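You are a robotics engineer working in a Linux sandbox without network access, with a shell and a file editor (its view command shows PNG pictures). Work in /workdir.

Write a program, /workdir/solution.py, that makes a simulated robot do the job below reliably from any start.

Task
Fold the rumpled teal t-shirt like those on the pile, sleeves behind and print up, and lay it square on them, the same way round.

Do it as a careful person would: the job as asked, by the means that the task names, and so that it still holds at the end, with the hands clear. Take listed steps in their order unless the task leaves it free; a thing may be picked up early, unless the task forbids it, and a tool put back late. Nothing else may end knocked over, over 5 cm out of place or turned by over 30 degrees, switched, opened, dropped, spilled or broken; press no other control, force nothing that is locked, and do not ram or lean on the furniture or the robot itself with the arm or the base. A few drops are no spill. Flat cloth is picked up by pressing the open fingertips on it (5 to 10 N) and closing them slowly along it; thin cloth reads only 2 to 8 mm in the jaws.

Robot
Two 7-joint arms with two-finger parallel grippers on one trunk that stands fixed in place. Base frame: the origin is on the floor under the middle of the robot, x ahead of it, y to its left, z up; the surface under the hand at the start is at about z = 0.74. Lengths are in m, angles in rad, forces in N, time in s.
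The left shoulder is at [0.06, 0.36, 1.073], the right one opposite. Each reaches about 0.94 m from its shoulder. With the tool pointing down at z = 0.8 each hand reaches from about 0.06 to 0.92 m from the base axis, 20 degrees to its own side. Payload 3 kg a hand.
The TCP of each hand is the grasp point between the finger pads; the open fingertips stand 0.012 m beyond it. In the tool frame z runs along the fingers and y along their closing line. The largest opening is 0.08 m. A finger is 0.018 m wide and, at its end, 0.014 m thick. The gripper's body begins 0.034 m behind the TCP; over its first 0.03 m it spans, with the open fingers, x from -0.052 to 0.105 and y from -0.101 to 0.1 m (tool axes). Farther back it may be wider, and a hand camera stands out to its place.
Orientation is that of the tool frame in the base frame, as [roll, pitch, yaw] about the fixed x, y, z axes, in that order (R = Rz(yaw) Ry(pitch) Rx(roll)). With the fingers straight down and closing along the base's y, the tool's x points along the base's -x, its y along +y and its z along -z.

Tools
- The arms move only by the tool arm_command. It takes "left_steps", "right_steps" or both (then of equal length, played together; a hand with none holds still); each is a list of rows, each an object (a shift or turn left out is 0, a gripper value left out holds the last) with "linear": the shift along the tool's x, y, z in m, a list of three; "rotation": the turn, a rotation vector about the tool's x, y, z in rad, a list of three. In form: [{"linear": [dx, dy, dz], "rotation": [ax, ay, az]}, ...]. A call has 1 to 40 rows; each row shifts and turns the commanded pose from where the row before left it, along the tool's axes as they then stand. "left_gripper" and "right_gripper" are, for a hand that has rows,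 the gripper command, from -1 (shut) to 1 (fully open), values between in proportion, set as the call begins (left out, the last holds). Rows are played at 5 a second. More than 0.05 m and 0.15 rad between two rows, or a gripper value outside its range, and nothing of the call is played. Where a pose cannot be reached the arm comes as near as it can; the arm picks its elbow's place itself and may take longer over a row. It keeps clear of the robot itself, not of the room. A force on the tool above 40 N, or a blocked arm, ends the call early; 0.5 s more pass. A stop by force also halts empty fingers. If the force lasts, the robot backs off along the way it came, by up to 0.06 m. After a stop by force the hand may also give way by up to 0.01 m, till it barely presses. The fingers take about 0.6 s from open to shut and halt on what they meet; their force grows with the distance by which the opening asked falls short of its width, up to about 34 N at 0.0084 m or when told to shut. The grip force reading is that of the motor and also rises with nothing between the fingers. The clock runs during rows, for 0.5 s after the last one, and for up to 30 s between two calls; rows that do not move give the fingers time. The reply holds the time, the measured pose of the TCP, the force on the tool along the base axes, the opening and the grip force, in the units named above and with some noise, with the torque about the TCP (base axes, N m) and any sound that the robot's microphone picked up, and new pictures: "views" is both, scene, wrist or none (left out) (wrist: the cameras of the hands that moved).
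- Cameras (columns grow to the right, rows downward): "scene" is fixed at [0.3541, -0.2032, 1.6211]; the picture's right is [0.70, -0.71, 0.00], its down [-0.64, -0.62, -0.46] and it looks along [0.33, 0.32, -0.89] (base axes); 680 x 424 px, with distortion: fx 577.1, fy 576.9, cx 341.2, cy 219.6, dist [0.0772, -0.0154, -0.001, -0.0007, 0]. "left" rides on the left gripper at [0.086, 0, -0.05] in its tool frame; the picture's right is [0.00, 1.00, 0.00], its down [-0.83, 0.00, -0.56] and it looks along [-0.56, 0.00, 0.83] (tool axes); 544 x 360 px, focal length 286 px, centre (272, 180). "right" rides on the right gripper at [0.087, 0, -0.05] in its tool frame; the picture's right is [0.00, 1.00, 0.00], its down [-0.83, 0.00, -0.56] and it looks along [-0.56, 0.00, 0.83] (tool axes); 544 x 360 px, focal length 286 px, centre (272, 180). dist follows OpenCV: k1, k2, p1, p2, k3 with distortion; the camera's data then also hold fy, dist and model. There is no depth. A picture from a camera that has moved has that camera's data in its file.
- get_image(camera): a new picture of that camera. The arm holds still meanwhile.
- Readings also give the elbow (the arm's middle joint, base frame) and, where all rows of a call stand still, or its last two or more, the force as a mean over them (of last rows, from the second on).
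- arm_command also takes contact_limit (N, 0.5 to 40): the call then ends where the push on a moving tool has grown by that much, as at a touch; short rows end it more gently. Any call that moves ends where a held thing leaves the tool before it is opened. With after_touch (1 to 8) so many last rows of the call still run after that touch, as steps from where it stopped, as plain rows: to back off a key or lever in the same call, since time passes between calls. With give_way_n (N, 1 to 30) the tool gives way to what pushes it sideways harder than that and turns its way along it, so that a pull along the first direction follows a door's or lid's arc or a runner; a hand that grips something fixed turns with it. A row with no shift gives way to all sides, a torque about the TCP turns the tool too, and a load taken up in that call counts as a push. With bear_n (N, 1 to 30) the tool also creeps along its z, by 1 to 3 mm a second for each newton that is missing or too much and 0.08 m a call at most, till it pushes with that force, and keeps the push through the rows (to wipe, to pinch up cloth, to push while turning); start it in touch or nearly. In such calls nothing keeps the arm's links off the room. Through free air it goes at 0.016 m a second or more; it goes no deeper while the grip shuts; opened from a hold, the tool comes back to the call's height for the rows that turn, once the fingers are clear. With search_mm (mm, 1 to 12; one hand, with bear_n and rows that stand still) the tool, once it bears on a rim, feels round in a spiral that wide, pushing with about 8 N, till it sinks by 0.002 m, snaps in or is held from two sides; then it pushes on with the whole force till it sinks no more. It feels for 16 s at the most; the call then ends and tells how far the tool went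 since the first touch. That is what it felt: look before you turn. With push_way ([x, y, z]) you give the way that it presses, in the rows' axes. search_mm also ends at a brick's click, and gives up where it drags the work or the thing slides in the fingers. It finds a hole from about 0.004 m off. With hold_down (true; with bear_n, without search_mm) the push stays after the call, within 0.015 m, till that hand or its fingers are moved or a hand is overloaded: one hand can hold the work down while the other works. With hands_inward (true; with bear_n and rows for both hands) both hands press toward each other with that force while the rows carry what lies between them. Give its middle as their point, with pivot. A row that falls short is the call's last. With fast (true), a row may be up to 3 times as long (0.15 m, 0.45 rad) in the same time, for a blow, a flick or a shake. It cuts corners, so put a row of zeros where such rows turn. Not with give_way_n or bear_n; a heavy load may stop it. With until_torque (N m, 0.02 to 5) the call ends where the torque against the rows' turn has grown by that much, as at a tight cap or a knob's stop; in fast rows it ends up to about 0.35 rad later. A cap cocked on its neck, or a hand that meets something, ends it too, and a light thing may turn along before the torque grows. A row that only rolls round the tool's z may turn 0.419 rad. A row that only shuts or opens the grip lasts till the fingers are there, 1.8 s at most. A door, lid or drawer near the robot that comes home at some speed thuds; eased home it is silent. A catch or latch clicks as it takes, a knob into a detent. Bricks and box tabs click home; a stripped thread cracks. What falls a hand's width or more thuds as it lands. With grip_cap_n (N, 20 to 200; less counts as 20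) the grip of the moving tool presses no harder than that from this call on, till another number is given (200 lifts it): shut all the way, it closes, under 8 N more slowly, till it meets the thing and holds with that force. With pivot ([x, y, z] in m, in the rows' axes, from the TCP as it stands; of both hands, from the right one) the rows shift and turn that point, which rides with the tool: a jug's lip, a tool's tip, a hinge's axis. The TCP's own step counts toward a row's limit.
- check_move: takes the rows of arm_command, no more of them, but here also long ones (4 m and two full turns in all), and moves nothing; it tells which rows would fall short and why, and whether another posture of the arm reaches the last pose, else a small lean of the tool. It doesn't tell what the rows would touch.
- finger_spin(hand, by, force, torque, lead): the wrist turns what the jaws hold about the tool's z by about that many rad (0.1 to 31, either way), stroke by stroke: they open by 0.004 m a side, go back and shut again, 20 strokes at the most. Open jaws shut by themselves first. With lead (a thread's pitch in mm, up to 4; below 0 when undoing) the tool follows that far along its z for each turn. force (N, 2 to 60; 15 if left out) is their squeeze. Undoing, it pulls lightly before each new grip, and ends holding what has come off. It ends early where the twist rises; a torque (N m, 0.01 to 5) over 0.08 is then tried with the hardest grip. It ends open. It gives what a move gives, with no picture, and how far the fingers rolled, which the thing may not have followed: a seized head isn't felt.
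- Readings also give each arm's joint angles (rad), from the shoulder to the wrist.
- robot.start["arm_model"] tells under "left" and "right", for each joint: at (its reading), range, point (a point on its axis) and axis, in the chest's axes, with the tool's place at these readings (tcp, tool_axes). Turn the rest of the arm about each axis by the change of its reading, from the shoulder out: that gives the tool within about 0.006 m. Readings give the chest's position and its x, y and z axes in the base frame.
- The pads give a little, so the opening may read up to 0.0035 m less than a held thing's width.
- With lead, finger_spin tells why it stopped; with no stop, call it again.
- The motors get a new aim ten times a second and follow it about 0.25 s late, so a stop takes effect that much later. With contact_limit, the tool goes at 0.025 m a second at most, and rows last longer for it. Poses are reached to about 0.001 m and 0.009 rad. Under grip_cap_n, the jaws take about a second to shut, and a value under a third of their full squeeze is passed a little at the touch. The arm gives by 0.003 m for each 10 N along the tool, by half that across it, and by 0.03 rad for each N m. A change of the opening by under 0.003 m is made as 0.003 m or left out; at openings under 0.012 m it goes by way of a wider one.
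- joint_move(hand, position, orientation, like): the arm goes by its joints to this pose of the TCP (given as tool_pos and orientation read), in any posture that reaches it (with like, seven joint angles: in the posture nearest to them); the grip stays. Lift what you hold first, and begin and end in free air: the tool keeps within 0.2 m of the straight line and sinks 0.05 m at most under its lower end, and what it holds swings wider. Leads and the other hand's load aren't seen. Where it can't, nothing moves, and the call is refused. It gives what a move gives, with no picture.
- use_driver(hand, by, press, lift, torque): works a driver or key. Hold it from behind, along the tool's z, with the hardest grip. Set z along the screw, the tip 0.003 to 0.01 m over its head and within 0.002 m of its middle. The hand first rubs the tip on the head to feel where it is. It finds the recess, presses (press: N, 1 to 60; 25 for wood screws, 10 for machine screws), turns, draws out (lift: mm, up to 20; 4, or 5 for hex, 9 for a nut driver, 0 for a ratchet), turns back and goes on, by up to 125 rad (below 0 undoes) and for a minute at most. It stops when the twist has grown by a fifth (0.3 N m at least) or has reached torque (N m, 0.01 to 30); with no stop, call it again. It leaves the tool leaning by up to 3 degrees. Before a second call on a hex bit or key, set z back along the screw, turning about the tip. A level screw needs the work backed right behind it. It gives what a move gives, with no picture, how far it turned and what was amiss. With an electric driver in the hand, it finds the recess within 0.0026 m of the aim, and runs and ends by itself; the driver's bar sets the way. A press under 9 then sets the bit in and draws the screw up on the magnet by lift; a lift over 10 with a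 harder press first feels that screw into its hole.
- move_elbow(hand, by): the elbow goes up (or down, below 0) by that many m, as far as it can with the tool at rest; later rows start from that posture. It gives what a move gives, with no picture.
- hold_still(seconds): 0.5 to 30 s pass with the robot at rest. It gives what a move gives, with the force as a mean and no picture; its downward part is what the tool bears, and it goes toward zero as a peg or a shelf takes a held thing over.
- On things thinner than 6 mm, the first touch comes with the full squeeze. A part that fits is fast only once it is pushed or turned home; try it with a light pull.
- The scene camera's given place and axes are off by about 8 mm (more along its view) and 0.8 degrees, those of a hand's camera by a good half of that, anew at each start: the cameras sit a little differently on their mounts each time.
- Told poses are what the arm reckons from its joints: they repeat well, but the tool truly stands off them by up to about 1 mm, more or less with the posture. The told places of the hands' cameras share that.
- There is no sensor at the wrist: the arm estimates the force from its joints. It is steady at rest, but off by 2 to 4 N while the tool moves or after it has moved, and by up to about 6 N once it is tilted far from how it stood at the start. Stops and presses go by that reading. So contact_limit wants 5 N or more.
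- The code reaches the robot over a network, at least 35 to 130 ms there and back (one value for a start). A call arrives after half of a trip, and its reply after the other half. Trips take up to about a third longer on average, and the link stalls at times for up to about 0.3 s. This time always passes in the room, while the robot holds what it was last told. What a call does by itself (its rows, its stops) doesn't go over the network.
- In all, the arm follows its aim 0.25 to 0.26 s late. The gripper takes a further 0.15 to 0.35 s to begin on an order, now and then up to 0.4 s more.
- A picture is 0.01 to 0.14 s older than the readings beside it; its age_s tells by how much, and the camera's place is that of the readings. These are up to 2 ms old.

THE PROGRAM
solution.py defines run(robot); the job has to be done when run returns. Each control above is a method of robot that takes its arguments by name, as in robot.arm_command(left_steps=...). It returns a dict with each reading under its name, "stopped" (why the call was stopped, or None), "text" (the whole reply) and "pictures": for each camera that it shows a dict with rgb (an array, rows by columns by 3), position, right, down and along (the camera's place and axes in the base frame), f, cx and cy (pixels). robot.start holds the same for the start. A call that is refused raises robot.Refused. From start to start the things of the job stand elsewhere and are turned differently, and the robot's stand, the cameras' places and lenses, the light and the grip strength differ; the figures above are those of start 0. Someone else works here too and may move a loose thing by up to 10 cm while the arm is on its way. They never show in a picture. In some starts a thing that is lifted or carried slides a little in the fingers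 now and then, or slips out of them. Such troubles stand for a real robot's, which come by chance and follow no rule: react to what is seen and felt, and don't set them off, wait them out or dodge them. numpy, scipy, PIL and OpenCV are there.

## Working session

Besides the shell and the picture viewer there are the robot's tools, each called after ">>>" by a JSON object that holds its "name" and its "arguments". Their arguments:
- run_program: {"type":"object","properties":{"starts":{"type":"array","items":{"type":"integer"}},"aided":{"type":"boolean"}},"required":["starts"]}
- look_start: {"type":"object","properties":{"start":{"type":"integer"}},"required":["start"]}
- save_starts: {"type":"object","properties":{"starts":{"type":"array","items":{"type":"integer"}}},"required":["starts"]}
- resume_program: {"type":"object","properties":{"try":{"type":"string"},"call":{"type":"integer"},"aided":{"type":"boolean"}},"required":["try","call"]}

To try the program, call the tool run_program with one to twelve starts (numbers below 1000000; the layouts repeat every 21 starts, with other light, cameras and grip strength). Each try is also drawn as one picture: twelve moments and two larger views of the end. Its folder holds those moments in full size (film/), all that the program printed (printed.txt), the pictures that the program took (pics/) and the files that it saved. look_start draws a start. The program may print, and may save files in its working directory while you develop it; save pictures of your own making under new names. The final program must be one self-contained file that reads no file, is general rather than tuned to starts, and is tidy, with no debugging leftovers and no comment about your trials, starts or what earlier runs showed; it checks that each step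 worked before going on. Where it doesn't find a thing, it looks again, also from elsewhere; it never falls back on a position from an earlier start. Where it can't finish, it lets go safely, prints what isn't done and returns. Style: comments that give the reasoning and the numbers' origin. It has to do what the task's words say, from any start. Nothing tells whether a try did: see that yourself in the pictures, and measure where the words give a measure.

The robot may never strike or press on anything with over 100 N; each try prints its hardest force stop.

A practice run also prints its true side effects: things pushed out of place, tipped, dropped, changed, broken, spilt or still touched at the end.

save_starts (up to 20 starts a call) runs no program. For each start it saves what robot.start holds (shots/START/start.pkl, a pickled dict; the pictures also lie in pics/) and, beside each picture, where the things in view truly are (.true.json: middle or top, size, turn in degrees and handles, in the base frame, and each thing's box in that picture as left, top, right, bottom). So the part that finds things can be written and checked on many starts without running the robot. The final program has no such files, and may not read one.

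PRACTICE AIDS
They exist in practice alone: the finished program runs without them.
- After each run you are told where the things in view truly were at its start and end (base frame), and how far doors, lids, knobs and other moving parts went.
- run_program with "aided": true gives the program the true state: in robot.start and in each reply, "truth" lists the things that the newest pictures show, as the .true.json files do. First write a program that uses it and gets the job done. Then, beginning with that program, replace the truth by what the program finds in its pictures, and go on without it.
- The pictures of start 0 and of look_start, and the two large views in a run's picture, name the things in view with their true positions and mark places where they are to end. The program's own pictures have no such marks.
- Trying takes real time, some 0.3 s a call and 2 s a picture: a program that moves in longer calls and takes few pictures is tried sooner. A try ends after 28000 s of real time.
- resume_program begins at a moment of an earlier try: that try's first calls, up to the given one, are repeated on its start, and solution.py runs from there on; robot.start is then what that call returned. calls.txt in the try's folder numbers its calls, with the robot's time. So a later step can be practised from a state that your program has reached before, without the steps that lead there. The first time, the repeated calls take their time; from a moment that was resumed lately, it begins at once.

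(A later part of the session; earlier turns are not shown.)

```bash
cd /workdir; ls; wc -l src/*; cat src/mk.sh; cat src/x8.py; cat src/x6.py; cat src/z_dev.py; cat lg.sh
```

```text
chk.py
crop.py
dev
ev.py
ev2.py
ev3.py
ev4.py
ev5.py
ev6.py
fake.py
last.sh
lg.sh
low.py
low2.py
m.png
m1.png
m_o.png
m_scene.png
masks.py
mont.py
pics
pics.py
plt.py
runs
seq.py
sh.py
shots
show.py
solution.py
src
src_v1
src_v2
start0
t1.py
t2.py
t3.py
t4.py
t5.py
tools.py
   72 src/a_head.py
  220 src/b_vision.py
   91 src/c_arm.py
  196 src/d_arms.py
  529 src/e_job.py
    2 src/mk.sh
   44 src/x1.py
   57 src/x2.py
   32 src/x3.py
   32 src/x4.py
   15 src/x5.py
   11 src/x6.py
   36 src/x7.py
   43 src/x8.py
   46 src/z_dev.py
 1426 total
#!/bin/bash
cd /workdir/src; cat a_head.py b_vision.py c_arm.py d_arms.py e_job.py "$@" > ../solution.py
# arms only: recorded masks, 7 cm above the table
import glob
def run(robot):
    global TABLE,PILE_TOP,LOW,find_folded
    job=begin(robot);arms=job.arms;st=int(os.getcwd().split('start')[-1])
    x,y,h,e={0:(.669,-.326,-8,.43),1:(.561,-.347,10,.39),2:(.662,-.359,-8,.43),3:(.531,-.257,-5,.33),5:(.678,-.285,-8,.48),6:(.516,-.425,-18,.29),7:(.634,-.34,-30,.39),9:(.677,-.333,5,.39),10:(.618,-.418,0,.39),13:(.466,-.256,28,.16),16:(.71,-.412,-2,.48),17:(.595,-.428,16,.33)}[st]
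    def rec(f):
        D=pickle.load(open(glob.glob('/workdir/runs/017_start%s_*.pkl'%f)[0],'rb'));j=Job.__new__(Job);j.arms=Arms.__new__(Arms);j.arms.pile=Frame(*D['pile']);return j.shirt_in(D['pic']),D['centre']-[0.16,0]
    try:
        R=[{k:rec(f) for k,f in d.items()} for d in (dict(heap='6/026',shaken='6/052',turned='6/074',tucked='6/086',strip='6/095',packet='1/088'),dict(heap='0/030',shaken='3/056',turned='16/102',tucked='2/171',strip='2/180',packet='1/088'),dict(heap='2/030',shaken='0/227',tucked='16/114',strip='16/123',packet='1/088'))]
        low={'right':rec('0/037'),'left':rec('0/063')}
        TABLE+=0.07;PILE_TOP+=0.07;LOW+=0.07
        job.home=arms.pile=Frame((x,y),np.radians(h));job.edge=e;job.choose_bench()
        Arms.picture=lambda s,h:h;find_folded=lambda *a:[];Job.peek=lambda s:None;job.lies_neatly=lambda:True
        cmd=Arms.command
        def command(s,**k):
            s.reading=s.robot.arm_command(**k)
            for h in HANDS: s.reading[h+'_width']=0.003;s.reading[h+'_finger_force']=30
            return s.reading['stopped']
        Arms.command=command
        _mv=Arms.move
        def mv(s,stages,*a,**k):
            try: return _mv(s,stages,*a,**k)
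            finally:
                for h in HANDS:
                    g=[x[h] for x in stages if h in x]
                    if g and np.linalg.norm(g[-1][:3]-s.place(h))>0.01: note('SHORT',h,g[-1],s.pose(h))
        Arms.move=mv
        arms.move([{h:parked(h) for h in HANDS}])
        for r in R:
            def shirt_in(hand,z=0):
                m,b=low[hand] if 'pinch_lowest' in [f.name for f in traceback.extract_stack()] else r[job.stage]
                return [np.roll(k,np.round(-(job.bench-b)/CELL).astype(int),(0,1)) for k in m]
            job.shirt_in=shirt_in;job.stage='heap'
            try:
                while job.stage!='done': job.stage=job.step();note('STAGE',job.stage)
                job.slide_pile(job.home,True)
            except Setback as e:
                note('SETBACK',job.stage,e);arms.holding.clear()
                try: job.put_down()
                except Setback as e: note('SETBACK2',e)
    except Exception:
        note(traceback.format_exc())
def snap(job): job.arms.robot.get_image(camera='scene')
Job.peek=snap
def run(robot):
    job=begin(robot)
    try:
        job.survey();note('edge',job.edge,'bench',job.bench,'home',job.home.origin,job.home.heading)
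        pickle.dump((job.home.origin,job.home.heading,job.arms.mount_error,job.edge,job.bench),open('state.pkl','wb'))
        job.fold_and_stack();snap(job)
        job.slide_pile(job.home,True);note('FINISHED')
    except Exception:
        note(traceback.format_exc())
import pickle,time,os,sys,traceback
np.set_printoptions(precision=3,suppress=True,linewidth=220)
def note(*a):
    with open('log.txt','a') as f: print(*[round(float(x),4) if isinstance(x,(float,np.floating)) else x for x in a],file=f)
class Tap:
    def __init__(s,r): s.r=r;s.start=r.start;s.n=0;s.Refused=r.Refused;s.truth=None;s.t=0;s.cap=400;s.t0=time.time();s.real=1e9;s.rec=[]
    def __getattr__(s,name):
        def f(**k):
            L=getattr(s.r,name)(**k);s.n+=1;note(s.n,'t=',name,L['text'][:200].replace('\n',' ') if name=='check_move' else '');return L
        return f
    def arm_command(s,**k):
        t=time.time();L=s.r.arm_command(**k);s.n+=1;s.t=L['time_s']
        who=[f.name for f in traceback.extract_stack() if f.name not in('arm_command','command','move','run','<module>','mv','pinch') or f.name=='pinch' and f.lineno<800][-2:]
        note(s.n,'t=%.1f'%L['time_s'],'/'.join(who),*[x for h in HANDS if h+'_steps' in k for x in (h[0].upper(),np.array(L[h+'_tool_pos']),'w%.1f'%(1000*L[h+'_width']),'g%.0f'%L[h+'_finger_force'],'fz%.0f'%L[h+'_wrist_force'][2])],(L['stopped'] or '')[:110],'r%.0f'%(time.time()-t))
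        with open('arms.pkl','ab') as f: pickle.dump((s.n,who,{k:v for k,v in L.items() if k not in('pictures','truth')}),f)
        return L
    def get_image(s,**k):
        L=s.r.get_image(**k);s.n+=1;s.truth=L.get('truth');return L
_pic=Arms.picture
def picture(s,hand):
    p=_pic(s,hand);st=[f.name for f in traceback.extract_stack()]
    name=[n for n in st if n not in('look','picture','<listcomp>','sight_pile')][-1].replace('step',s.job.stage)
    c=s.job.bench+[0.16,0] if s.job.bench is not None else (0.6,0.1)
    if hand=='right' and 'pinch_lowest' not in st and s.pile: c=s.pile.origin
    s.file='%03d_%s_%s.pkl'%(s.robot.n,name,hand[0]);s.D={'pic':p,'truth':s.robot.truth,'centre':c,'marks':[],'pile':s.pile and (s.pile.origin,s.pile.heading)}
    pickle.dump(s.D,open(s.file,'wb'));return p
Arms.picture=picture
_pinch=Arms.pinch
def pinch(s,wishes,*a,**k):
    if hasattr(s,'D'): s.D['marks']+=[w[0] for w in wishes.values()];pickle.dump(s.D,open(s.file,'wb'))
    try: return _pinch(s,wishes,*a,**k)
    finally: note('   pose',*[s.pose(h)[3:] for h in wishes])
Arms.pinch=pinch
_step=Job.step
def step(s):
    r=s.arms.robot
    if time.time()-r.t0>r.real+{'heap':0,'shaken':0,'turned':300,'tucked':600}.get(s.stage,1500): raise RuntimeError('cap')
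    return _step(s)
Job.step=step
def begin(robot):
    job=Job(Tap(robot));job.arms.job=job.arms.robot.job=job;note(os.getcwd());return job
def snap(job):
    r=job.arms.robot;r.get_image(camera='scene')
    for t in r.truth or []:
        if t['name']=='teal t-shirt': note('   truth',np.array(t['own_corners']+[t['neck']]).round(2).tolist())
Job.peek=snap
#!/bin/bash
# lg.sh RUN starts... : compact summary
r=$1; shift
for s in "$@"; do echo "=== $s: $(sed '/^Traceback/,$d' runs/${r}_start$s/log.txt | grep -v "t=\|pose\|^cal\|^span\|^/work\|^fit\|^edge" | cut -c1-110 | sed 's/STAGE />/;s/SETBACK/!!/' | tr '\n' '|') $(tail -n 2 runs/${r}_start$s/log.txt | tr '\n' ' ' | cut -c1-100)"; done
```

```bash
cd /workdir; cat src/a_head.py src/b_vision.py
```

```text
"""Fold the rumpled t-shirt like those on the pile and lay it on them."""
import itertools

import cv2
import numpy as np
from scipy import ndimage
from scipy.optimize import least_squares
from scipy.spatial.transform import Rotation

HANDS = ("left", "right")
SIDE = {"left": 1, "right": -1}
OTHER = {"left": "right", "right": "left"}

TABLE = 0.74
PILE_TOP = TABLE + 0.042            # two folded shirts of 21 mm
PILE_SIZE = np.array([0.213, 0.176])  # outline of a folded shirt: length, width


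class Setback(Exception):
    """A step did not come out as planned."""


class Miss(Setback):
    """The fingers closed on nothing, so the shirt lies as it did."""


# ---------------------------------------------------------------- plane geometry

def wrap(a):
    return (a + np.pi) % (2 * np.pi) - np.pi


def unit(v):
    return np.asarray(v, float) / np.linalg.norm(v)


def way(a):
    return np.array([np.cos(a), np.sin(a)])


def angle(v):
    return np.arctan2(v[1], v[0])


def across(v):
    """v turned a quarter to the left."""
    return np.array([-v[1], v[0]])


def at(p, z):
    return np.array([p[0], p[1], z])


class Frame:
    """A place in the table's plane with two unit axes, which may be mirrored."""

    def __init__(self, origin, heading, mirror=1):
        self.origin, self.heading, self.mirror = np.asarray(origin, float), wrap(heading), mirror
        self.along = way(heading)
        self.aside = mirror * across(self.along)

    def world(self, local):
        return self.origin + np.asarray(local) @ [self.along, self.aside]

    def local(self, points):
        return (np.asarray(points)[..., :2] - self.origin) @ np.transpose([self.along, self.aside])

    def beyond(self, points, size):
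        """How far points lie outside a rectangle of that size round the origin."""
        return (np.abs(self.local(points)) - size / 2).max(-1)


# ---------------------------------------------------------------- pictures

# Pictures are redrawn as maps of the table: rows run towards the robot, columns to its right.
CELL = 0.002
MAP_CORNER = np.array([1.2, 0.95])
MAP = MAP_CORNER - CELL * np.stack(np.mgrid[:550, :900], -1)


def project(picture, points):
    """Pixels of points in a hand camera's picture."""
    d = np.asarray(points, float) - picture["position"]
    depth = np.maximum(d @ picture["along"], 1e-3)
    return np.stack([picture["cx"] + picture["f"] * (d @ picture["right"]) / depth,
                     picture["cy"] + picture["f"] * (d @ picture["down"]) / depth], -1)


def redraw(picture, z):
    """The picture as a map of the level z, black where the camera does not look."""
    pixels = project(picture, np.dstack([MAP, np.full(MAP.shape[:2], z)])).astype("f4")
    return cv2.remap(picture["rgb"].astype("f4"), pixels[..., 0], pixels[..., 1], cv2.INTER_LINEAR)


def teal(image):
    """Green against red is 0.3 on the cloth, and 0 or less on table, floor and robot."""
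    red, green, _ = cv2.split(cv2.GaussianBlur(image, (0, 0), 0.8))
    return (green - red) / (green + red + 12) > 0.09


def area(mask):
    return mask.sum() * CELL ** 2


def regions(mask, least):
    """The connected parts of a mask of at least that area (m²), largest first."""
    labels, count = ndimage.label(mask)
    areas = np.bincount(labels.ravel(), minlength=count + 1)[1:] * CELL ** 2
    return [labels == i + 1 for i in np.argsort(-areas) if areas[i] >= least]


def cloth_and_print(image):
    """Masks of all cloth, and of what it encloses that is brighter than itself."""
    plain = ndimage.binary_opening(teal(image))
    cloth = ndimage.binary_fill_holes(plain)
    red = image[..., 0]
    return cloth, cloth & ~plain & (red > 1.5 * np.median(red[plain]) if plain.any() else False)


def edge_distance(mask):
    """A function for the distance of points from the mask's edge, negative inside."""
    field = CELL * (cv2.distanceTransform((~mask).astype("u1"), cv2.DIST_L2, 5)
                    - cv2.distanceTransform(mask.astype("u1"), cv2.DIST_L2, 5))
    return lambda points: ndimage.map_coordinates(
        field, np.moveaxis((MAP_CORNER - points) / CELL, -1, 0), order=1, mode="nearest")


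def rim(mask):
    """The points along the outline of a mask, in order."""
    contours, _ = cv2.findContours(mask.astype("u1"), cv2.RETR_EXTERNAL, cv2.CHAIN_APPROX_NONE)
    column, row = max(contours, key=len)[:, 0].T
    return MAP[row, column]


def trace(corners, step=0.008):
    """Points along a line through these corners."""
    corners = np.asarray(corners, float)
    run = np.r_[0, np.cumsum(np.linalg.norm(np.diff(corners, axis=0), axis=1))]
    marks = np.linspace(0, run[-1], int(run[-1] / step) + 1)
    return np.stack([np.interp(marks, run, c) for c in corners.T], -1)


def settle(distance, outline, frame):
    """Shift and turn a frame till an outline given in it lies on the mask's edge.

    Returns the new frame and the outline's distances from the edge."""
    middle = outline.mean(0)

    def moved(x):
        turned = Frame((0, 0), frame.heading + x[2], frame.mirror)
        return Frame(frame.world(middle) + x[:2] - turned.world(middle), turned.heading, frame.mirror)

    # Misfits over 3 mm count for less and less, so a hidden stretch does not pull.
    fit = least_squares(lambda x: np.r_[distance(moved(x).world(outline)), 0.05 * x[:2], 0.01 * x[2]],
                        np.zeros(3), loss="cauchy", f_scale=0.003, x_scale=[1, 1, 8])
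    return moved(fit.x), fit.fun[:-3]


# The outline of a folded shirt, from its middle towards the collar and to its side: the
# shoulders slope, the collar's corners stand highest. Its print lies 45 mm below the middle.
FOLDED = trace([(0.097, 0), (0.106, 0.048), (0.088, 0.086), (-0.1, 0.084), (-0.106, 0.07),
                (-0.106, -0.07), (-0.1, -0.084), (0.088, -0.086), (0.106, -0.048), (0.097, 0)])
PRINT_BELOW = 0.045


def print_marks(image):
    """The middles of all prints in a map, each weighted by its brightness."""
    _, ink = cloth_and_print(image)
    marks = []
    for patch in regions(ndimage.binary_dilation(ink, iterations=5), 0.003):
        red = image[..., 0][patch]
        weight = np.maximum(red - np.percentile(red, 25) * 1.25, 0)
        marks.append(weight @ MAP[patch] / weight.sum())
    return marks


def find_folded(picture, z):
    """Frames of all folded shirts that show their print, the best fitting first."""
    image = redraw(picture, z)
    distance = edge_distance(cloth_and_print(image)[0])
    found = []
    for mark in print_marks(image):
        guesses = [Frame(mark + PRINT_BELOW * way(a), a) for a in np.arange(0, 2 * np.pi, 0.05)]
        guess = min(guesses, key=lambda f: np.minimum(np.abs(distance(f.world(FOLDED))), 0.02).mean())
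        frame, gaps = settle(distance, FOLDED, guess)
        if np.mean(np.abs(gaps) < 0.008) > 0.6 and gaps.max() < 0.02:
            found.append((np.abs(gaps).mean(), frame))
    return [frame for _, frame in sorted(found, key=lambda f: f[0])]


# Half the flat shirt's outline, measured in pictures: from the middle of the hem towards
# the collar, and towards one side.
LENGTH, HALF_WIDTH = 0.44, 0.154
COLLAR_CORNER, SLEEVE_TIP = np.array([LENGTH, 0.048]), np.array([0.335, 0.25])
NECK = trace([(0.433, -0.035), (0.427, -0.017), (0.427, 0.017), COLLAR_CORNER, (0.431, 0.062), (0.408, 0.125)], 0.005)
FLANK = trace([(0.397, 0.155), SLEEVE_TIP, (0.258, 0.198), (0.272, 0.16), (0, HALF_WIDTH)])
CUFF = trace([(0.384, 0.175), SLEEVE_TIP, (0.277, 0.211)], 0.004)
SHOULDER = trace([SLEEVE_TIP, (0.397, 0.155), (0.408, 0.125), (0.431, 0.062)], 0.005)


def find_outline(mask, parts, corner, places, headings):
    """Where parts of the flat shirt's outline, given with weights, best fit the mask's edge.

    The search puts one corner of the first part on each of the places. Returns frame and misfit."""
    distance = edge_distance(mask)

    def misfit(frame, shifts=0):
        # Other cloth may hide an edge, but no edge can lie on the bare table.
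        gaps = [distance(shifts + frame.world(part[::2])) for part, _ in parts]
        return sum(weight * np.where(g > 0, g, np.minimum(-g, 0.012)).mean(-1) for g, (_, weight) in zip(gaps, parts))

    fits = []
    for heading, mirror in headings:
        turned = Frame((0, 0), heading, mirror)
        shifts = places[:, None] - turned.world(corner)
        guess = Frame(shifts[misfit(turned, shifts).argmin(), 0], heading, mirror)
        fits.append(settle(distance, parts[0][0], guess)[0])
    frame = min(fits, key=misfit)
    return frame, misfit(frame)


def find_neck(mask):
    """Look for the collar and the far shoulder. Sleeve and flank swing about, so they count for less."""
    headings = [(turn - mirror * np.pi / 2, mirror) for mirror in (1, -1) for turn in np.arange(-1.2, 1.2, 0.1)]
    return find_outline(mask, [(NECK, 1), (FLANK, 0.15)],
                        COLLAR_CORNER, rim(mask)[::2], headings)


def find_sleeve(mask):
    """The frame of a sleeve that points away from the robot at the shirt's left end, or None."""
    places = rim(mask)[::2]
    sleeve, misfit = find_outline(mask, [(CUFF, 1)], SLEEVE_TIP, places[places[:, 1] > places[:, 1].max() - 0.08],
                                  [(heading, -1) for heading in np.arange(1.5, 2.8, 0.1)])
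    corner = hem_corner(mask, sleeve)
    # Any square corner fits a cuff, but only a sleeve has the armpit's dent close beside it.
    dent = edge_distance(mask)(trace([sleeve.world(SLEEVE_TIP), corner]))
    in_place = np.all(np.abs(sleeve.local(corner) - (0.04, 0.155)) < (0.045, 0.11))
    return sleeve if misfit < 0.0029 and in_place and dent.max() > 0.013 and dent.argmax() < len(dent) / 2 else None


def shoulder_grip(mask, sleeve):
    """A place on the sleeve's upper edge, as near the fold line as that edge lies open, in the sleeve's frame."""
    gaps = edge_distance(mask)(sleeve.world(SHOULDER))
    last = np.r_[np.abs(gaps) > 0.012, True].argmax() - 1
    index = max(last - 11, 12)  # 55 mm short of its end, where cloth lies over it, but 60 mm from the tip
    return SHOULDER[index] + (0.01 + gaps[index]) * across(unit(SHOULDER[index - 1] - SHOULDER[index]))


def tip(points, direction, inset=0.016):
    """Where to pinch the corner of the cloth that stands out farthest in a direction."""
    reach = points @ direction
    end = points[reach > reach.max() - 0.004]
    end = end[np.linalg.norm(end - end.mean(0), axis=1).argmin()]
    near = points[np.linalg.norm(points - end, axis=1) < 0.04]
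    return end + inset * unit(near.mean(0) - end)


def hem_corner(mask, neck):
    """Where to pinch the hem corner on the side of that shoulder."""
    return tip(MAP[mask], unit(neck.aside - 1.2 * neck.along))


def near_edge(mask):
    """A frame along the mask's near edge, from right to left, and how far that edge bulges."""
    columns = np.flatnonzero(mask.any(0))[35:-25]  # without the sloping shoulder and the hem
    x, y = MAP[len(mask) - 1 - mask[::-1, columns].argmax(0), columns].T
    line = np.polyfit(y, x, 1)
    start = y.min() - 25 * CELL
    return Frame((np.polyval(line, start), start), angle((line[0], 1)), -1), np.abs(np.polyval(line, y) - x).max()


def rectangle(mask):
    """Frame, size and filled share of the rectangle round a mask; the frame points about to the right."""
    outline = rim(mask)
    turned = min((Frame((0, 0), turn - np.pi / 2) for turn in np.arange(-0.5, 0.5, 0.01)),
                 key=lambda frame: np.ptp(frame.local(outline), axis=0).prod())
    local = turned.local(outline)
    size = np.ptp(local, axis=0) + CELL
    middle = turned.world((local.min(0) + local.max(0)) / 2)
    return Frame(middle, turned.heading), size, area(mask) / size.prod()


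def end_corners(mask, frame, inset):
    """Where the hands pinch the two corners of the end that the frame points at."""
    along, aside = frame.local(MAP[mask]).T
    grips = {}
    for hand, side in SIDE.items():
        out = (side * aside[along > along.max() - 0.04]).max() - 0.016
        grips[hand] = frame.world((along[np.abs(side * aside - out) < 0.008].max() - inset, side * out))
    return grips
```

```bash
cd /workdir; cat src/c_arm.py src/d_arms.py
```

```text
# ---------------------------------------------------------------- the arms' geometry
#
# A pose is [x, y, z, heading, lean x, lean y]. The heading points from the hand's camera to
# its fingers, and the jaws close across it; the lean tips the fingers that way from straight
# down. The functions here take whole arrays of poses.

def shoulder(hand):
    return np.array([0.06, 0.36 * SIDE[hand], 1.073])


def tool_axes(poses):
    poses = np.asarray(poses, float)
    none = np.zeros(poses.shape[:-1])
    lean = Rotation.from_rotvec(np.stack([poses[..., 5], -poses[..., 4], none], -1))
    spin = Rotation.from_rotvec(np.stack([none, none, poses[..., 3]], -1))
    return (lean * spin).as_matrix() @ np.diag([-1.0, 1.0, -1.0])


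def usual(hand, heading):
    """The same heading within the wrist's range, whose middle points 0.8 rad inwards."""
    return wrap(heading + 0.8 * SIDE[hand]) - 0.8 * SIDE[hand]


def dot(a, b):
    return (a * b).sum(-1, keepdims=True)


def wrist(hand, poses, axes):
    """The wrist lies 0.207 m behind the TCP and 0.088 m off the tool's axis (arm model)."""
    z = axes[..., 2]
    knuckle = poses[..., :3] - 0.207 * z
    back = shoulder(hand) - knuckle
    back -= dot(back, z) * z
    return knuckle + 0.088 * back / np.sqrt(dot(back, back))


def overreach(hand, poses):
    """By about how many metres poses are out of reach; negative within it."""
    poses = np.asarray(poses, float)
    axes = tool_axes(poses)
    too_far = np.linalg.norm(wrist(hand, poses, axes) - shoulder(hand), axis=-1) - 0.70
    out = poses[..., :2] - shoulder(hand)[:2]
    radius = np.linalg.norm(out, axis=-1)
    # The last joint turns the heading 1.8 rad outwards and 3.35 rad inwards from straight out.
    outwards = SIDE[hand] * (poses[..., 3] - np.arctan2(out[..., 1], out[..., 0]))
    twisted = 0.1 * np.maximum(outwards - 1.8, -3.35 - outwards)
    # Close to the shoulder the elbow cannot fold enough to point the fingers outwards.
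    lean = dot(axes[..., :2, 2], out)[..., 0] / radius
    cramped = 0.2 * (lean - 1.3 * (radius - 0.25) - 1.2 * np.maximum(0, poses[..., 2] - 0.9))
    return np.max([too_far, twisted, cramped], axis=0)


# The lowest corners of the gripper's body and camera, in the tool's axes.
UNDERSIDE = np.array([(x, s * y, -0.034) for x, y in ((0.105, 0.025), (0.03, 0.1), (-0.03, 0.1), (-0.052, 0.04))
                      for s in (1, -1)])
# Balls that cover gripper, camera and flange: place in the tool's axes, and radius.
HAND_BALLS = np.array([(0, -0.07, -0.07, 0.036), (0, -0.035, -0.07, 0.036), (0, 0, -0.07, 0.04),
                       (0, 0.035, -0.07, 0.036), (0, 0.07, -0.07, 0.036), (0.08, 0, -0.06, 0.032),
                       (0, 0, -0.13, 0.055), (0, 0, -0.19, 0.052), (0, 0, -0.25, 0.048)])
BALL_RADII = np.r_[HAND_BALLS[:, 3], [0.065] * 5]


def in_base(poses, axes, points):
    return poses[..., None, :3] + np.einsum("...ij,nj->...ni", axes, points)


def arm_balls(hand, poses):
    """Middles of balls that cover the hand and the forearm, with the elbow up."""
    axes = tool_axes(poses)
    joint = wrist(hand, poses, axes)
    span = np.linalg.norm(joint - shoulder(hand), axis=-1, keepdims=True)
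    out = (joint - shoulder(hand)) / span
    up = [0, 0, 1] - out[..., 2:] * out
    foot = (0.327 ** 2 - 0.393 ** 2 + span ** 2) / (2 * span)  # upper arm and forearm
    elbow = shoulder(hand) + foot * out + up * np.sqrt(np.maximum(0.327 ** 2 - foot ** 2, 0) / dot(up, up))
    forearm = np.stack([joint + t * (elbow - joint) for t in (0, 0.15, 0.3, 0.5, 0.75)], -2)
    return np.concatenate([in_base(poses, axes, HAND_BALLS[:, :3]), forearm], -2)


def arm_gaps(left, right):
    """The gap between the arms for each pair out of two lists of poses."""
    a, b = arm_balls("left", left).astype("f4"), arm_balls("right", right).astype("f4")
    gaps = np.linalg.norm(a[:, None, :, None] - b[None, :, None, :], axis=-1)
    return (gaps - BALL_RADII[:, None] - BALL_RADII).min((2, 3))


def tip_height(lean):
    """How far the fingertips (12 mm beyond the TCP, 18 mm wide) reach below the TCP."""
    return 0.012 * np.cos(lean) + 0.009 * np.abs(np.sin(lean))


# ---------------------------------------------------------------- driving the arms

class Arms:
    """Both arms with their jaws and cameras."""

    def __init__(self, robot):
        self.robot, self.reading = robot, robot.start
        self.aim = {}        # commanded places of hands that rest on something
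        self.holding = set()
        self.pile = None
        self.mount_error = {hand: np.zeros(6) for hand in HANDS}

    def place(self, hand):
        return np.array(self.reading[hand + "_tool_pos"], float)

    def axes(self, hand):
        return Rotation.from_euler("xyz", self.reading[hand + "_orientation"]).as_matrix()

    def pose(self, hand):
        axes = self.axes(hand)
        lean = axes[:2, 2] / np.sinc(np.arccos(np.clip(-axes[2, 2], -1, 1)) / np.pi)
        upright = Rotation.from_rotvec([-lean[1], lean[0], 0]).apply(axes[:, 1])
        return np.r_[self.place(hand), usual(hand, angle(upright) - np.pi / 2), lean]

    def shifted(self, hand, by):
        return self.pose(hand) + np.r_[by, 0, 0, 0]

    # -- choosing how to hold the hands

    def options(self, hand, point, heading, swing, pinching, flips):
        """Poses at a point, with headings up to swing from the one wished, and their faults.

        For a pinch the hand may be turned right round, the point is on the surface, and the
        hand leans only so that both fingertips stay level."""
        turns = np.linspace(-swing, swing, 2 * int(np.ceil(swing / 0.2)) + 1)
        if pinching:
            rows = [(*(point[:2] - 0.006 * np.sin(lean) * way(h)), point[2] + tip_height(lean) + 0.0005,
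                     h, *(lean * way(h)), abs(turn))
                    for turn, flip, lean in itertools.product(turns, flips, np.arange(-0.6, 0.41, 0.1))
                    for h in [usual(hand, heading + turn + flip)]]
        else:
            leans = [(0, 0)] + [r * way(a) for r in np.arange(0.15, 1.1, 0.15) for a in np.arange(12) * np.pi / 6]
            rows = [(*point, heading + turn, *lean, abs(turn)) for turn in turns for lean in leans]
        poses, turned = np.array(rows)[:, :6], np.array(rows)[:, 6]
        corners = in_base(poses, tool_axes(poses), UNDERSIDE)
        floor = np.full(corners.shape[:2], TABLE + 0.012)
        if self.pile:
            floor[self.pile.beyond(corners, PILE_SIZE) < 0.025] = PILE_TOP + 0.003
        faults = np.maximum(overreach(hand, poses), 0) + np.maximum((floor - corners[..., 2]).max(1), 0)
        # A centimetre of fault outweighs any lean, turn or twist of the wrist.
        costs = (100 * faults + 0.3 * turned + 0.3 * np.linalg.norm(poses[:, 4:], axis=1)
                 + 0.03 * np.abs(poses[:, 3] + 0.8 * SIDE[hand]))
        return poses, costs, faults

    def choose(self, wishes, swing=0.4, pinching=False, flips=(0, np.pi)):
        """The best poses for {hand: (point, heading)}, and by how much they fall short."""
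        found = {hand: self.options(hand, *wish, swing, pinching, flips) for hand, wish in wishes.items()}
        best = {hand: np.argsort(costs)[:120] for hand, (_, costs, _) in found.items()}
        picks, crowding = {hand: order[0] for hand, order in best.items()}, 0
        if len(found) == 2:
            crowded = np.maximum(0.04 - arm_gaps(*(found[h][0][best[h]] for h in HANDS)), 0)
            total = 30 * crowded + np.add.outer(*(found[h][1][best[h]] for h in HANDS))
            pair = np.unravel_index(total.argmin(), total.shape)
            picks, crowding = {h: best[h][i] for h, i in zip(HANDS, pair)}, crowded[pair] - 0.02
        return ({hand: found[hand][0][i] for hand, i in picks.items()},
                max(crowding, *(found[hand][2][i] for hand, i in picks.items())))

    def through(self, stages, turn=0):
        """Poses for a list of {hand: point}, each with about the hand's present heading plus turn."""
        return [self.choose({hand: (point, self.pose(hand)[3] + turn) for hand, point in stage.items()})[0]
                for stage in stages]

    # -- moving

    def command(self, **arguments):
        self.reading = self.robot.arm_command(**arguments)
        for hand in list(self.holding):
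            if self.reading[hand + "_width"] < 0.0007:  # empty jaws read 0, cloth 2 mm or more
                self.holding.discard(hand)
                raise Setback(f"the cloth slipped from the {hand} hand")
        return self.reading["stopped"]

    def move(self, stages, step=0.045, jaws=None, touching=False, **limits):
        """Go straight from each {hand: pose} to the next. Returns True if a limit ended it."""
        hands = [hand for hand in HANDS if any(hand in stage for stage in stages)]
        now = {hand: np.r_[self.aim.pop(hand, self.place(hand)), self.pose(hand)[3:]] for hand in hands}
        axes = {hand: self.axes(hand) for hand in hands}
        rows = {hand: [] for hand in hands}
        for stage in stages:
            change = {hand: stage.get(hand, now[hand]) - now[hand] for hand in hands}
            count = int(max(max(np.linalg.norm(c[:3]) / step, np.linalg.norm(c[3:]) / 0.125)
                            for c in change.values())) + 1
            for hand, _ in itertools.product(hands, range(count)):
                now[hand] = now[hand] + change[hand] / count
                turn = Rotation.from_matrix(axes[hand].T @ tool_axes(now[hand])).as_rotvec()
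                turn /= max(1, np.linalg.norm(turn) / 0.148)
                rows[hand].append({"linear": (axes[hand].T @ change[hand][:3] / count).tolist(),
                                   "rotation": turn.tolist()})
                axes[hand] = axes[hand] @ Rotation.from_rotvec(turn).as_matrix()
        for first in range(0, len(rows[hands[0]]), 40):
            arguments = {hand + "_steps": rows[hand][first:first + 40] for hand in hands}
            if jaws is not None:
                arguments.update({hand + "_gripper": jaws / 0.04 - 1 for hand in hands})
            stopped = self.command(**arguments, **limits)
            if stopped and limits:
                return True
            if stopped:
                raise Setback(stopped)
        if touching:
            if max(np.linalg.norm(self.place(hand) - now[hand][:3]) for hand in hands) > 0.025:
                raise Setback("an arm fell short of its goal")
            self.aim.update({hand: now[hand][:3] for hand in hands})
        return False

    def set_jaws(self, hands, opening):
        # Rows that barely move, since a row that stands still waits for the slowly closing jaws.
        arguments = {}
        for hand in hands:
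            arguments[hand + "_steps"] = [{"linear": [0.0002 * sign, 0, 0]} for sign in (1, -1)]
            arguments[hand + "_gripper"] = opening / 0.04 - 1
        self.command(**arguments)

    def pinch(self, wishes, swing=0.4, opening=0.03, clear=0.07, flips=(0, np.pi)):
        """Press the open fingertips on the cloth at {hand: (point, heading)} and close them."""
        poses, fault = self.choose({hand: (at(p, TABLE) if len(p) == 2 else p, heading)
                                    for hand, (p, heading) in wishes.items()}, swing, True, flips)
        if fault > 0.012:
            raise Setback("the cloth is out of reach")
        # The steps shrink towards the table, as the arm overshoots a sudden stop. The cloth's
        # own thickness then gives the 5 to 10 N of pressure.
        self.move([{hand: pose + [0, 0, above, 0, 0, 0] for hand, pose in poses.items()}
                   for above in (clear, 0.022, 0.009, 0.003, 0)], jaws=opening, touching=True)
        self.set_jaws(poses, 0.013)  # gather the cloth first, then squeeze it
        self.set_jaws(poses, 0)
        # Jaws that met a thick bunch halt with under 10 N; shut anew, they press with over 20 N.
        weak = [hand for hand in poses if self.reading[hand + "_finger_force"] < 15]
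        if weak:
            self.set_jaws(weak, max(self.reading[hand + "_width"] for hand in weak) + 0.003)
            self.set_jaws(weak, 0)
        caught = {hand for hand in poses if self.reading[hand + "_width"] > 0.001}
        self.holding |= caught
        if caught != set(poses):
            raise Miss("the fingers missed the cloth")

    def stretch(self, direction, by):
        """Move the hands apart along a direction, gently. Returns the pull between them in N."""
        self.move([{hand: self.shifted(hand, at(SIDE[hand] * by / 2 * direction, 0)) for hand in HANDS}],
                  step=0.005, contact_limit=8)
        return np.subtract(self.reading["right_wrist_force"], self.reading["left_wrist_force"])[:2] @ direction / 2

    def release(self, hands, opening=0.03, rise=0.07):
        hands = list(hands)
        self.holding -= set(hands)
        self.set_jaws(hands, opening)
        self.move([{hand: self.shifted(hand, [0, 0, rise]) for hand in hands}])

    def brush_off(self, direction):
        """Let go at the end of a fold, and brush on over the cloth.

        Its edge is doubled back in the jaws. The rear finger strokes it out, while the hand
        tips so that the front finger clears what lies ahead."""
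        self.holding.clear()
        self.set_jaws(HANDS, 0.055)
        self.move([{hand: self.pose(hand) + np.r_[0.05 * direction, up, 0, 0.2 * direction] for hand in HANDS}
                   for up in (0.005, 0.07)], step=0.02)

    # -- cameras

    def raw_picture(self, hand):
        return self.robot.get_image(camera=hand)["pictures"][hand]

    def picture(self, hand):
        return remounted(self.raw_picture(hand), self.mount_error[hand])


def remounted(picture, error):
    """The picture with its camera shifted and turned by error, given in the camera's axes."""
    axes = np.transpose([picture["right"], picture["down"], picture["along"]])
    right, down, along = (axes @ Rotation.from_rotvec(error[3:]).as_matrix()).T
    return {**picture, "position": picture["position"] + axes @ error[:3],
            "right": right, "down": down, "along": along}


def camera_pose(target, heading, lean, distance, off_centre=(0, 0)):
    """The pose from which a hand's camera sees the target that far off its axis (tangents)."""
    pose = np.r_[0, 0, 0, heading, lean * way(heading)]
    right, down = off_centre
    ray = unit([-0.56 - 0.83 * down, right, 0.83 - 0.56 * down])  # the camera's axes in the tool's
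    pose[:3] = target - tool_axes(pose) @ ([0.086, 0, -0.05] + distance * ray)
    return pose


def parked(hand):
    return np.array([0.42, 0.56 * SIDE[hand], 1.06, -0.5 * SIDE[hand], 0, 0])
```

```bash
cd /workdir; sed -n 1,270p src/e_job.py
```

```text
# ---------------------------------------------------------------- the job
#
# The shirt is folded on the "bench": the table along its near edge in front of the robot. It
# lies there across the robot's view with its collar to the left, so that the left hand always
# takes the farther of two grips and the arms never cross.

WIDTH = 0.18                 # of the folded shirt, like the pile's
FOLD_LINE = WIDTH / 2        # from the shirt's middle line
LOW = TABLE + 0.024          # height of a hand that lets go of cloth just above the table
INWARDS = {hand: -SIDE[hand] * np.pi / 2 for hand in HANDS}
ALL_WAYS = np.arange(0, 2 * np.pi, np.pi / 12)


class Job:
    def __init__(self, robot):
        self.arms = Arms(robot)
        self.edge = None     # x of the table's near edge
        self.bench = None    # middle of the line along which the shirt's near fold is laid
        self.home = None     # where the pile belongs
        self.stage = "heap"  # how the last step should have left the shirt
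        self.turns = 0       # turn-overs since it was last shaken out
        self.misses = 0      # pinches in a row that came up empty
        self.picks = 0       # corners picked from heaps

    # -- looking

    def viewpoint(self, hand, target, distance):
        """The reachable pose that looks most nearly straight down on a target."""
        poses = np.array([camera_pose(at(target, TABLE), heading * SIDE[hand], lean, distance)
                          for heading in (0, -0.4, -0.8, -1.2) for lean in (-0.45, -0.3, -0.15, 0, 0.15)])
        return poses[np.maximum(overreach(hand, poses), -0.005).argmin()]

    def survey(self):
        """Find the pile and the table's edge, and learn how the cameras sit."""
        arms = self.arms
        for x, y in ((0.46, 0.27), (0.55, 0.2), (0.42, 0.45)):
            arms.move([{hand: np.array([x, y * SIDE[hand], 1.28, 0, -0.35, 0]) for hand in HANDS}], jaws=0.08)
            pictures = [arms.picture(hand) for hand in HANDS]
            piles = [pile for picture in pictures[::-1] for pile in find_folded(picture, PILE_TOP - 0.005)]
            if piles:
                break
        else:
            raise Setback("no pile of folded shirts is in sight")
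        arms.pile = piles[0]
        for hand in HANDS:
            self.calibrate(hand)
        self.find_pile()
        self.home = arms.pile
        left = remounted(pictures[0], arms.mount_error["left"])
        # The floor is less than half as bright as the table; where cloth lies, there is table.
        band = redraw(left, TABLE)[:, np.abs(MAP[0, :, 1] - y) < 0.25]
        bare, xs = ~teal(band), MAP[:, 0, 0]
        dark = bare & (band[..., 0] < 0.5 * np.median(band[bare & (np.abs(xs - 0.7) < 0.1)[:, None], 0]))
        self.edge = xs[(xs < 0.62) & (dark.mean(1) > 0.6)].max()
        self.choose_bench()

    def calibrate(self, hand):
        """Find a camera's error on its mount from the pile's print, seen in six different ways.

        Uncorrected it puts things up to 2 cm off, more than a pinch at an edge allows."""
        arms = self.arms
        mark = at(arms.pile.world((-PRINT_BELOW, 0)), PILE_TOP - 0.005)
        outwards = angle(mark - shoulder(hand))
        arms.move([{OTHER[hand]: parked(OTHER[hand])}])
        pictures, pixels = [], []
        for turn, right, down, wish in ((-0.9, 0.55, -0.3, 0.35), (-0.5, -0.55, 0.05, 0.5), (0, 0, 0.3, 0.6),
                                        (0.7, -0.55, -0.3, 0.3), (1.5, 0.55, 0.05, 0.55), (2.6, 0, -0.35, 0.45)):
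            ways = sorted(itertools.product(np.arange(0.25, 0.7, 0.05), (-0.45, -0.2, 0, 0.2, 0.4)),
                          key=lambda w: abs(w[0] - wish) + 0.1 * abs(w[1]))
            poses = np.array([camera_pose(mark, outwards - SIDE[hand] * turn, lean, distance,
                                          (right * SIDE[hand], down)) for distance, lean in ways])
            free = ((overreach(hand, poses) < -0.005) & (poses[:, 2] > 0.93) & (poses[:, 0] > 0.36)
                    & (arm_gaps(*[poses if h == hand else parked(h)[None] for h in HANDS]).ravel() > 0.1))
            if not free.any():
                continue
            arms.move([{hand: poses[free.argmax()]}])
            picture = arms.raw_picture(hand)
            marks = [m for m in print_marks(redraw(picture, mark[2])) if np.linalg.norm(m - mark[:2]) < 0.05]
            if marks:
                pictures.append(picture)
                pixels.append(project(picture, at(marks[0], mark[2])))

        def misfit(x):
            seen = [project(remounted(p, x[:6]), mark + x[6:]) - pixel for p, pixel in zip(pictures, pixels)]
            # Pixels are good to 0.5; the mounts to 4 mm and 0.4 degrees along each axis.
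            return np.r_[np.ravel(seen) / 0.5, x / np.repeat([0.004, 0.007, 0.05], 3)]

        fit = least_squares(misfit, np.zeros(9), loss="soft_l1", f_scale=2, x_scale=0.005)
        arms.mount_error[hand] = fit.x[:6]
        note("cal", hand, len(pixels), fit.fun.round(1), (mark + fit.x[6:]).round(4))

    def choose_bench(self):
        """Work as near as the arms can fold, and as far from the pile as the right hand reaches."""
        x = max(self.edge + 0.035, shoulder("left")[0] + 0.33)
        farthest = shoulder("right")[1] + np.sqrt(0.835 ** 2 - (x - shoulder("right")[0]) ** 2)
        self.bench = np.array([x, min(farthest - LENGTH / 2 - 0.01, 0.14)])

    def sight_pile(self, top):
        """Update the pile's place from the right camera. Returns whether it was found."""
        arms = self.arms
        for pile in find_folded(arms.picture("right"), top - 0.005):
            if np.linalg.norm(pile.origin - arms.pile.origin) < 0.13:
                arms.pile = pile
                return True
        return False

    def view_pile(self):
        self.arms.move([{"left": parked("left"), "right": self.viewpoint("right", self.arms.pile.origin, 0.42)}],
                       jaws=0.08)

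    def find_pile(self, top=PILE_TOP):
        self.view_pile()
        return self.sight_pile(top)

    def shirt_in(self, picture, z=TABLE + 0.003):
        """Masks of the shirt and of its print, without the pile; None if it does not show."""
        cloth, ink = cloth_and_print(redraw(picture, z))
        eye = picture["position"]
        for level in (z, PILE_TOP):
            cloth &= self.arms.pile.beyond(eye[:2] + (MAP - eye[:2]) * (eye[2] - level) / (eye[2] - z),
                                           PILE_SIZE) > 0.016
        found = regions(ndimage.binary_opening(cloth, iterations=2), 0.004)
        return (found[0], found[0] & ink) if found else None

    def look(self, z=TABLE + 0.003):
        """With the hands clear, look at the pile again and at the shirt, if need be from elsewhere."""
        arms = self.arms
        for aside in (0, 0.3, -0.25):
            views = {"left": self.viewpoint("left", self.bench + [0.16, aside], 0.54),
                     "right": self.viewpoint("right", arms.pile.origin - [0, 0.1], 0.42)}
            if arm_gaps(views["left"][None], views["right"][None]) < 0.06:
                views["right"] = parked("right")
            arms.move([views], jaws=0.08)
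            before = arms.pile.origin
            if self.sight_pile(PILE_TOP) and np.linalg.norm(arms.pile.origin - before) > 0.03:
                # Someone else has moved the pile; it then belongs where they put it.
                self.home = Frame(self.home.origin + arms.pile.origin - before, self.home.heading)
            seen = self.shirt_in(arms.picture("left"), z)
            if seen:
                return seen
        return None

    # -- spreading the shirt out

    def pinch_corner(self, mask, directions, preferred):
        """Pinch the slimmest corner that stands out in one of the directions. Returns the hand, or None."""
        arms, points, choices = self.arms, MAP[mask], []
        for a in directions:
            point = tip(points, way(a), 0.022 + 0.006 * self.misses)
            if point[0] < self.edge + 0.015 or arms.pile.beyond(point, PILE_SIZE) < 0.05:
                continue
            bulk = np.sum(np.linalg.norm(points - point, axis=1) < 0.04) * CELL ** 2
            choices += [(bulk + 0.002 * (hand != preferred), hand, point, a) for hand in HANDS
                        if arms.choose({hand: (at(point, TABLE), a)}, 0.8, True)[1] <= 0]
        if not choices:
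            return None
        choices.sort(key=lambda choice: choice[0])
        _, hand, point, a = choices[0]
        if self.stage == "heap":  # another corner for each new heap, lest the same thing happen again
            _, hand, point, a = choices[2 * (self.picks % 4) % len(choices)]
            self.picks += 1
        self.pinch_alone(hand, point, a)
        return hand

    def pinch_alone(self, hand, point, heading):
        self.arms.move([{OTHER[hand]: parked(OTHER[hand])}])
        self.arms.pinch({hand: (point, heading)}, swing=0.8, clear=0.1)

    def pinch_lowest(self, holder):
        """Let the shirt hang from one hand, trail it out, and pinch its far end with the other."""
        arms, free, side = self.arms, OTHER[holder], SIDE[holder]
        # It hangs 0.55 m long at most; the hand ends far enough off to drag its end straight.
        top = np.array([self.bench[0] + 0.1, self.bench[1] - 0.05 - 0.1 * side, TABLE + 0.56])
        while arms.choose({holder: (top, INWARDS[holder] / 2)})[1] > 0:
            top[1] += 0.02 * side
        path = [arms.place(holder) + [0, 0, 0.18], top, at(top + [0, 0.45 * side, 0], TABLE + 0.15)]
        stages = [arms.choose({holder: (point, INWARDS[holder] / 2)})[0] for point in path]
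        stages[0][free] = parked(free)
        arms.move(stages)
        arms.move([{free: self.viewpoint(free, top[:2] + [0.02, 0.02 * side], 0.38)}], jaws=0.08)
        for deeper in (0, 0.01):
            seen = self.shirt_in(arms.picture(free))
            if not seen:
                raise Setback("the shirt's trailing end is not in sight")
            view = arms.pose(free)
            try:
                arms.pinch({free: (tip(MAP[seen[0]], [0, -side], 0.02 + deeper), INWARDS[free] * 0.8)})
                return free
            except Miss:
                arms.release([free])
                arms.move([{free: view}], jaws=0.08)
        raise Setback("the fingers missed the shirt's trailing end")

    def lay(self, span, drop, skew=0.0, turn=0.0, taut=False):
        """Stretch the held shirt to span, let it hang by drop, and drag it flat towards the robot.

        The left hand ends on the bench's line and the right one skew nearer; on the way both turn by turn."""
        arms = self.arms
        line = Frame(self.bench - [skew / 2, 0], -np.arcsin(skew / span))

        def pair(ahead, height, apart):
            return {hand: at(line.world((ahead, SIDE[hand] * apart / 2)), height) for hand in HANDS}

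        # Its lower end touches down 8 cm too far out, so that the last stretch smooths it.
        far = drop + 0.08
        while far > 0.2 and arms.choose({hand: (point, arms.pose(hand)[3] + turn)
                                         for hand, point in pair(far, TABLE + drop, span).items()})[1] > 0:
            far -= 0.01
        apart = min(span - 0.02, np.linalg.norm(arms.place("left") - arms.place("right")))
        rise = max(TABLE + 0.12, *(arms.place(hand)[2] for hand in HANDS))
        arms.move(arms.through([{hand: at(arms.place(hand), rise) for hand in HANDS}])
                  + arms.through([pair(far - 0.03, TABLE + drop + 0.05, apart)], turn + line.heading))
        pull = arms.stretch(line.aside, span - apart)
        note("span", apart, np.linalg.norm(arms.place("left") - arms.place("right")), pull)
        for _ in range(4 * taut):
            if pull < 2.5:  # a slacker side sags into a pleat from the held shoulder to the far armpit
                pull = arms.stretch(line.aside, 0.007)
                note("span+", np.linalg.norm(arms.place("left") - arms.place("right")), pull)
        self.peek()
        span = np.linalg.norm(arms.place("left") - arms.place("right"))
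        arms.move(arms.through([pair(far, TABLE + drop + 0.02, span), pair(far - 0.08, TABLE + drop - 0.06, span),
                                pair(0.08, TABLE + 0.07, span), pair(0, LOW, span)]))

    def shake_out(self, holder):
        """From one corner, get hold of the opposite one, and lay the shirt down by the two.

        Whatever is held, the end that hangs lowest is a corner; the end that hangs lowest from a
        corner mostly lies diagonally opposite. Laid down by them, the shirt shows one of its sides."""
        self.pinch_lowest(holder)
        self.lay(0.49, 0.34)
        self.arms.release(HANDS)
        self.turns = 0
        return "shaken"

    def turn_over(self, mask, frame, grip, pointed=False, tuck=False):
        """Lift the far side by a grip on its shoulder and by its hem corner, and lay the shirt down turned over.

        The held sleeve comes to lie on top and the other side falls open. With tuck, the hem corner
        is then folded in. The jaws close along the seams: elsewhere they may take only the upper layer."""
        arms = self.arms
        deeper = 0.004 * self.misses
        top, corner = frame.world(grip - [deeper, 0]), hem_corner(mask, frame)
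        side = Frame(corner, angle(top - corner) - np.pi / 2)  # points outwards, with the shoulder to its left
        span = np.linalg.norm(grip - (0.011, 0.143))
        if pointed:  # the corner is folded to a point, which is taken whole
            hem = side.world((0, deeper)), side.heading + INWARDS["right"]
        else:
            hem, span = (side.world((0.004 - deeper, 0.01)), side.heading), span - 0.015
        arms.pinch({"left": (top, angle(-frame.along - 0.37 * frame.aside)), "right": hem})
        # The flap at the hem comes out 25 mm wider than the right hand's way to the fold line.
        self.lay(span, grip[1] + SLEEVE_TIP[1] - 0.014, tuck * (HALF_WIDTH - FOLD_LINE - 0.025), -side.heading, taut=True)
        if tuck:
            self.fold(arms.place("left")[:2], way(0), LOW)
        arms.release(HANDS)
        self.turns += 1
        return "tucked" if tuck else "turned"

    # -- folding

    def fold(self, line, normal, height, arch=0.7):
        """Carry what the hands hold over a line in an arch, to its mirror image."""
        arms = self.arms
        held = {hand: arms.place(hand) for hand in HANDS}
        out = {hand: (p[:2] - line) @ normal for hand, p in held.items()}
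        stages = [{hand: at(p[:2] - normal * out[hand] * (1 - np.cos(a)),
                            p[2] + (height - p[2]) * a / np.pi + arch * abs(out[hand]) * np.sin(a))
                   for hand, p in held.items()} for a in np.linspace(0, np.pi, 6)[1:]]
        arms.move(arms.through(stages), step=0.03)

    def far_side(self, mask, neck):
```

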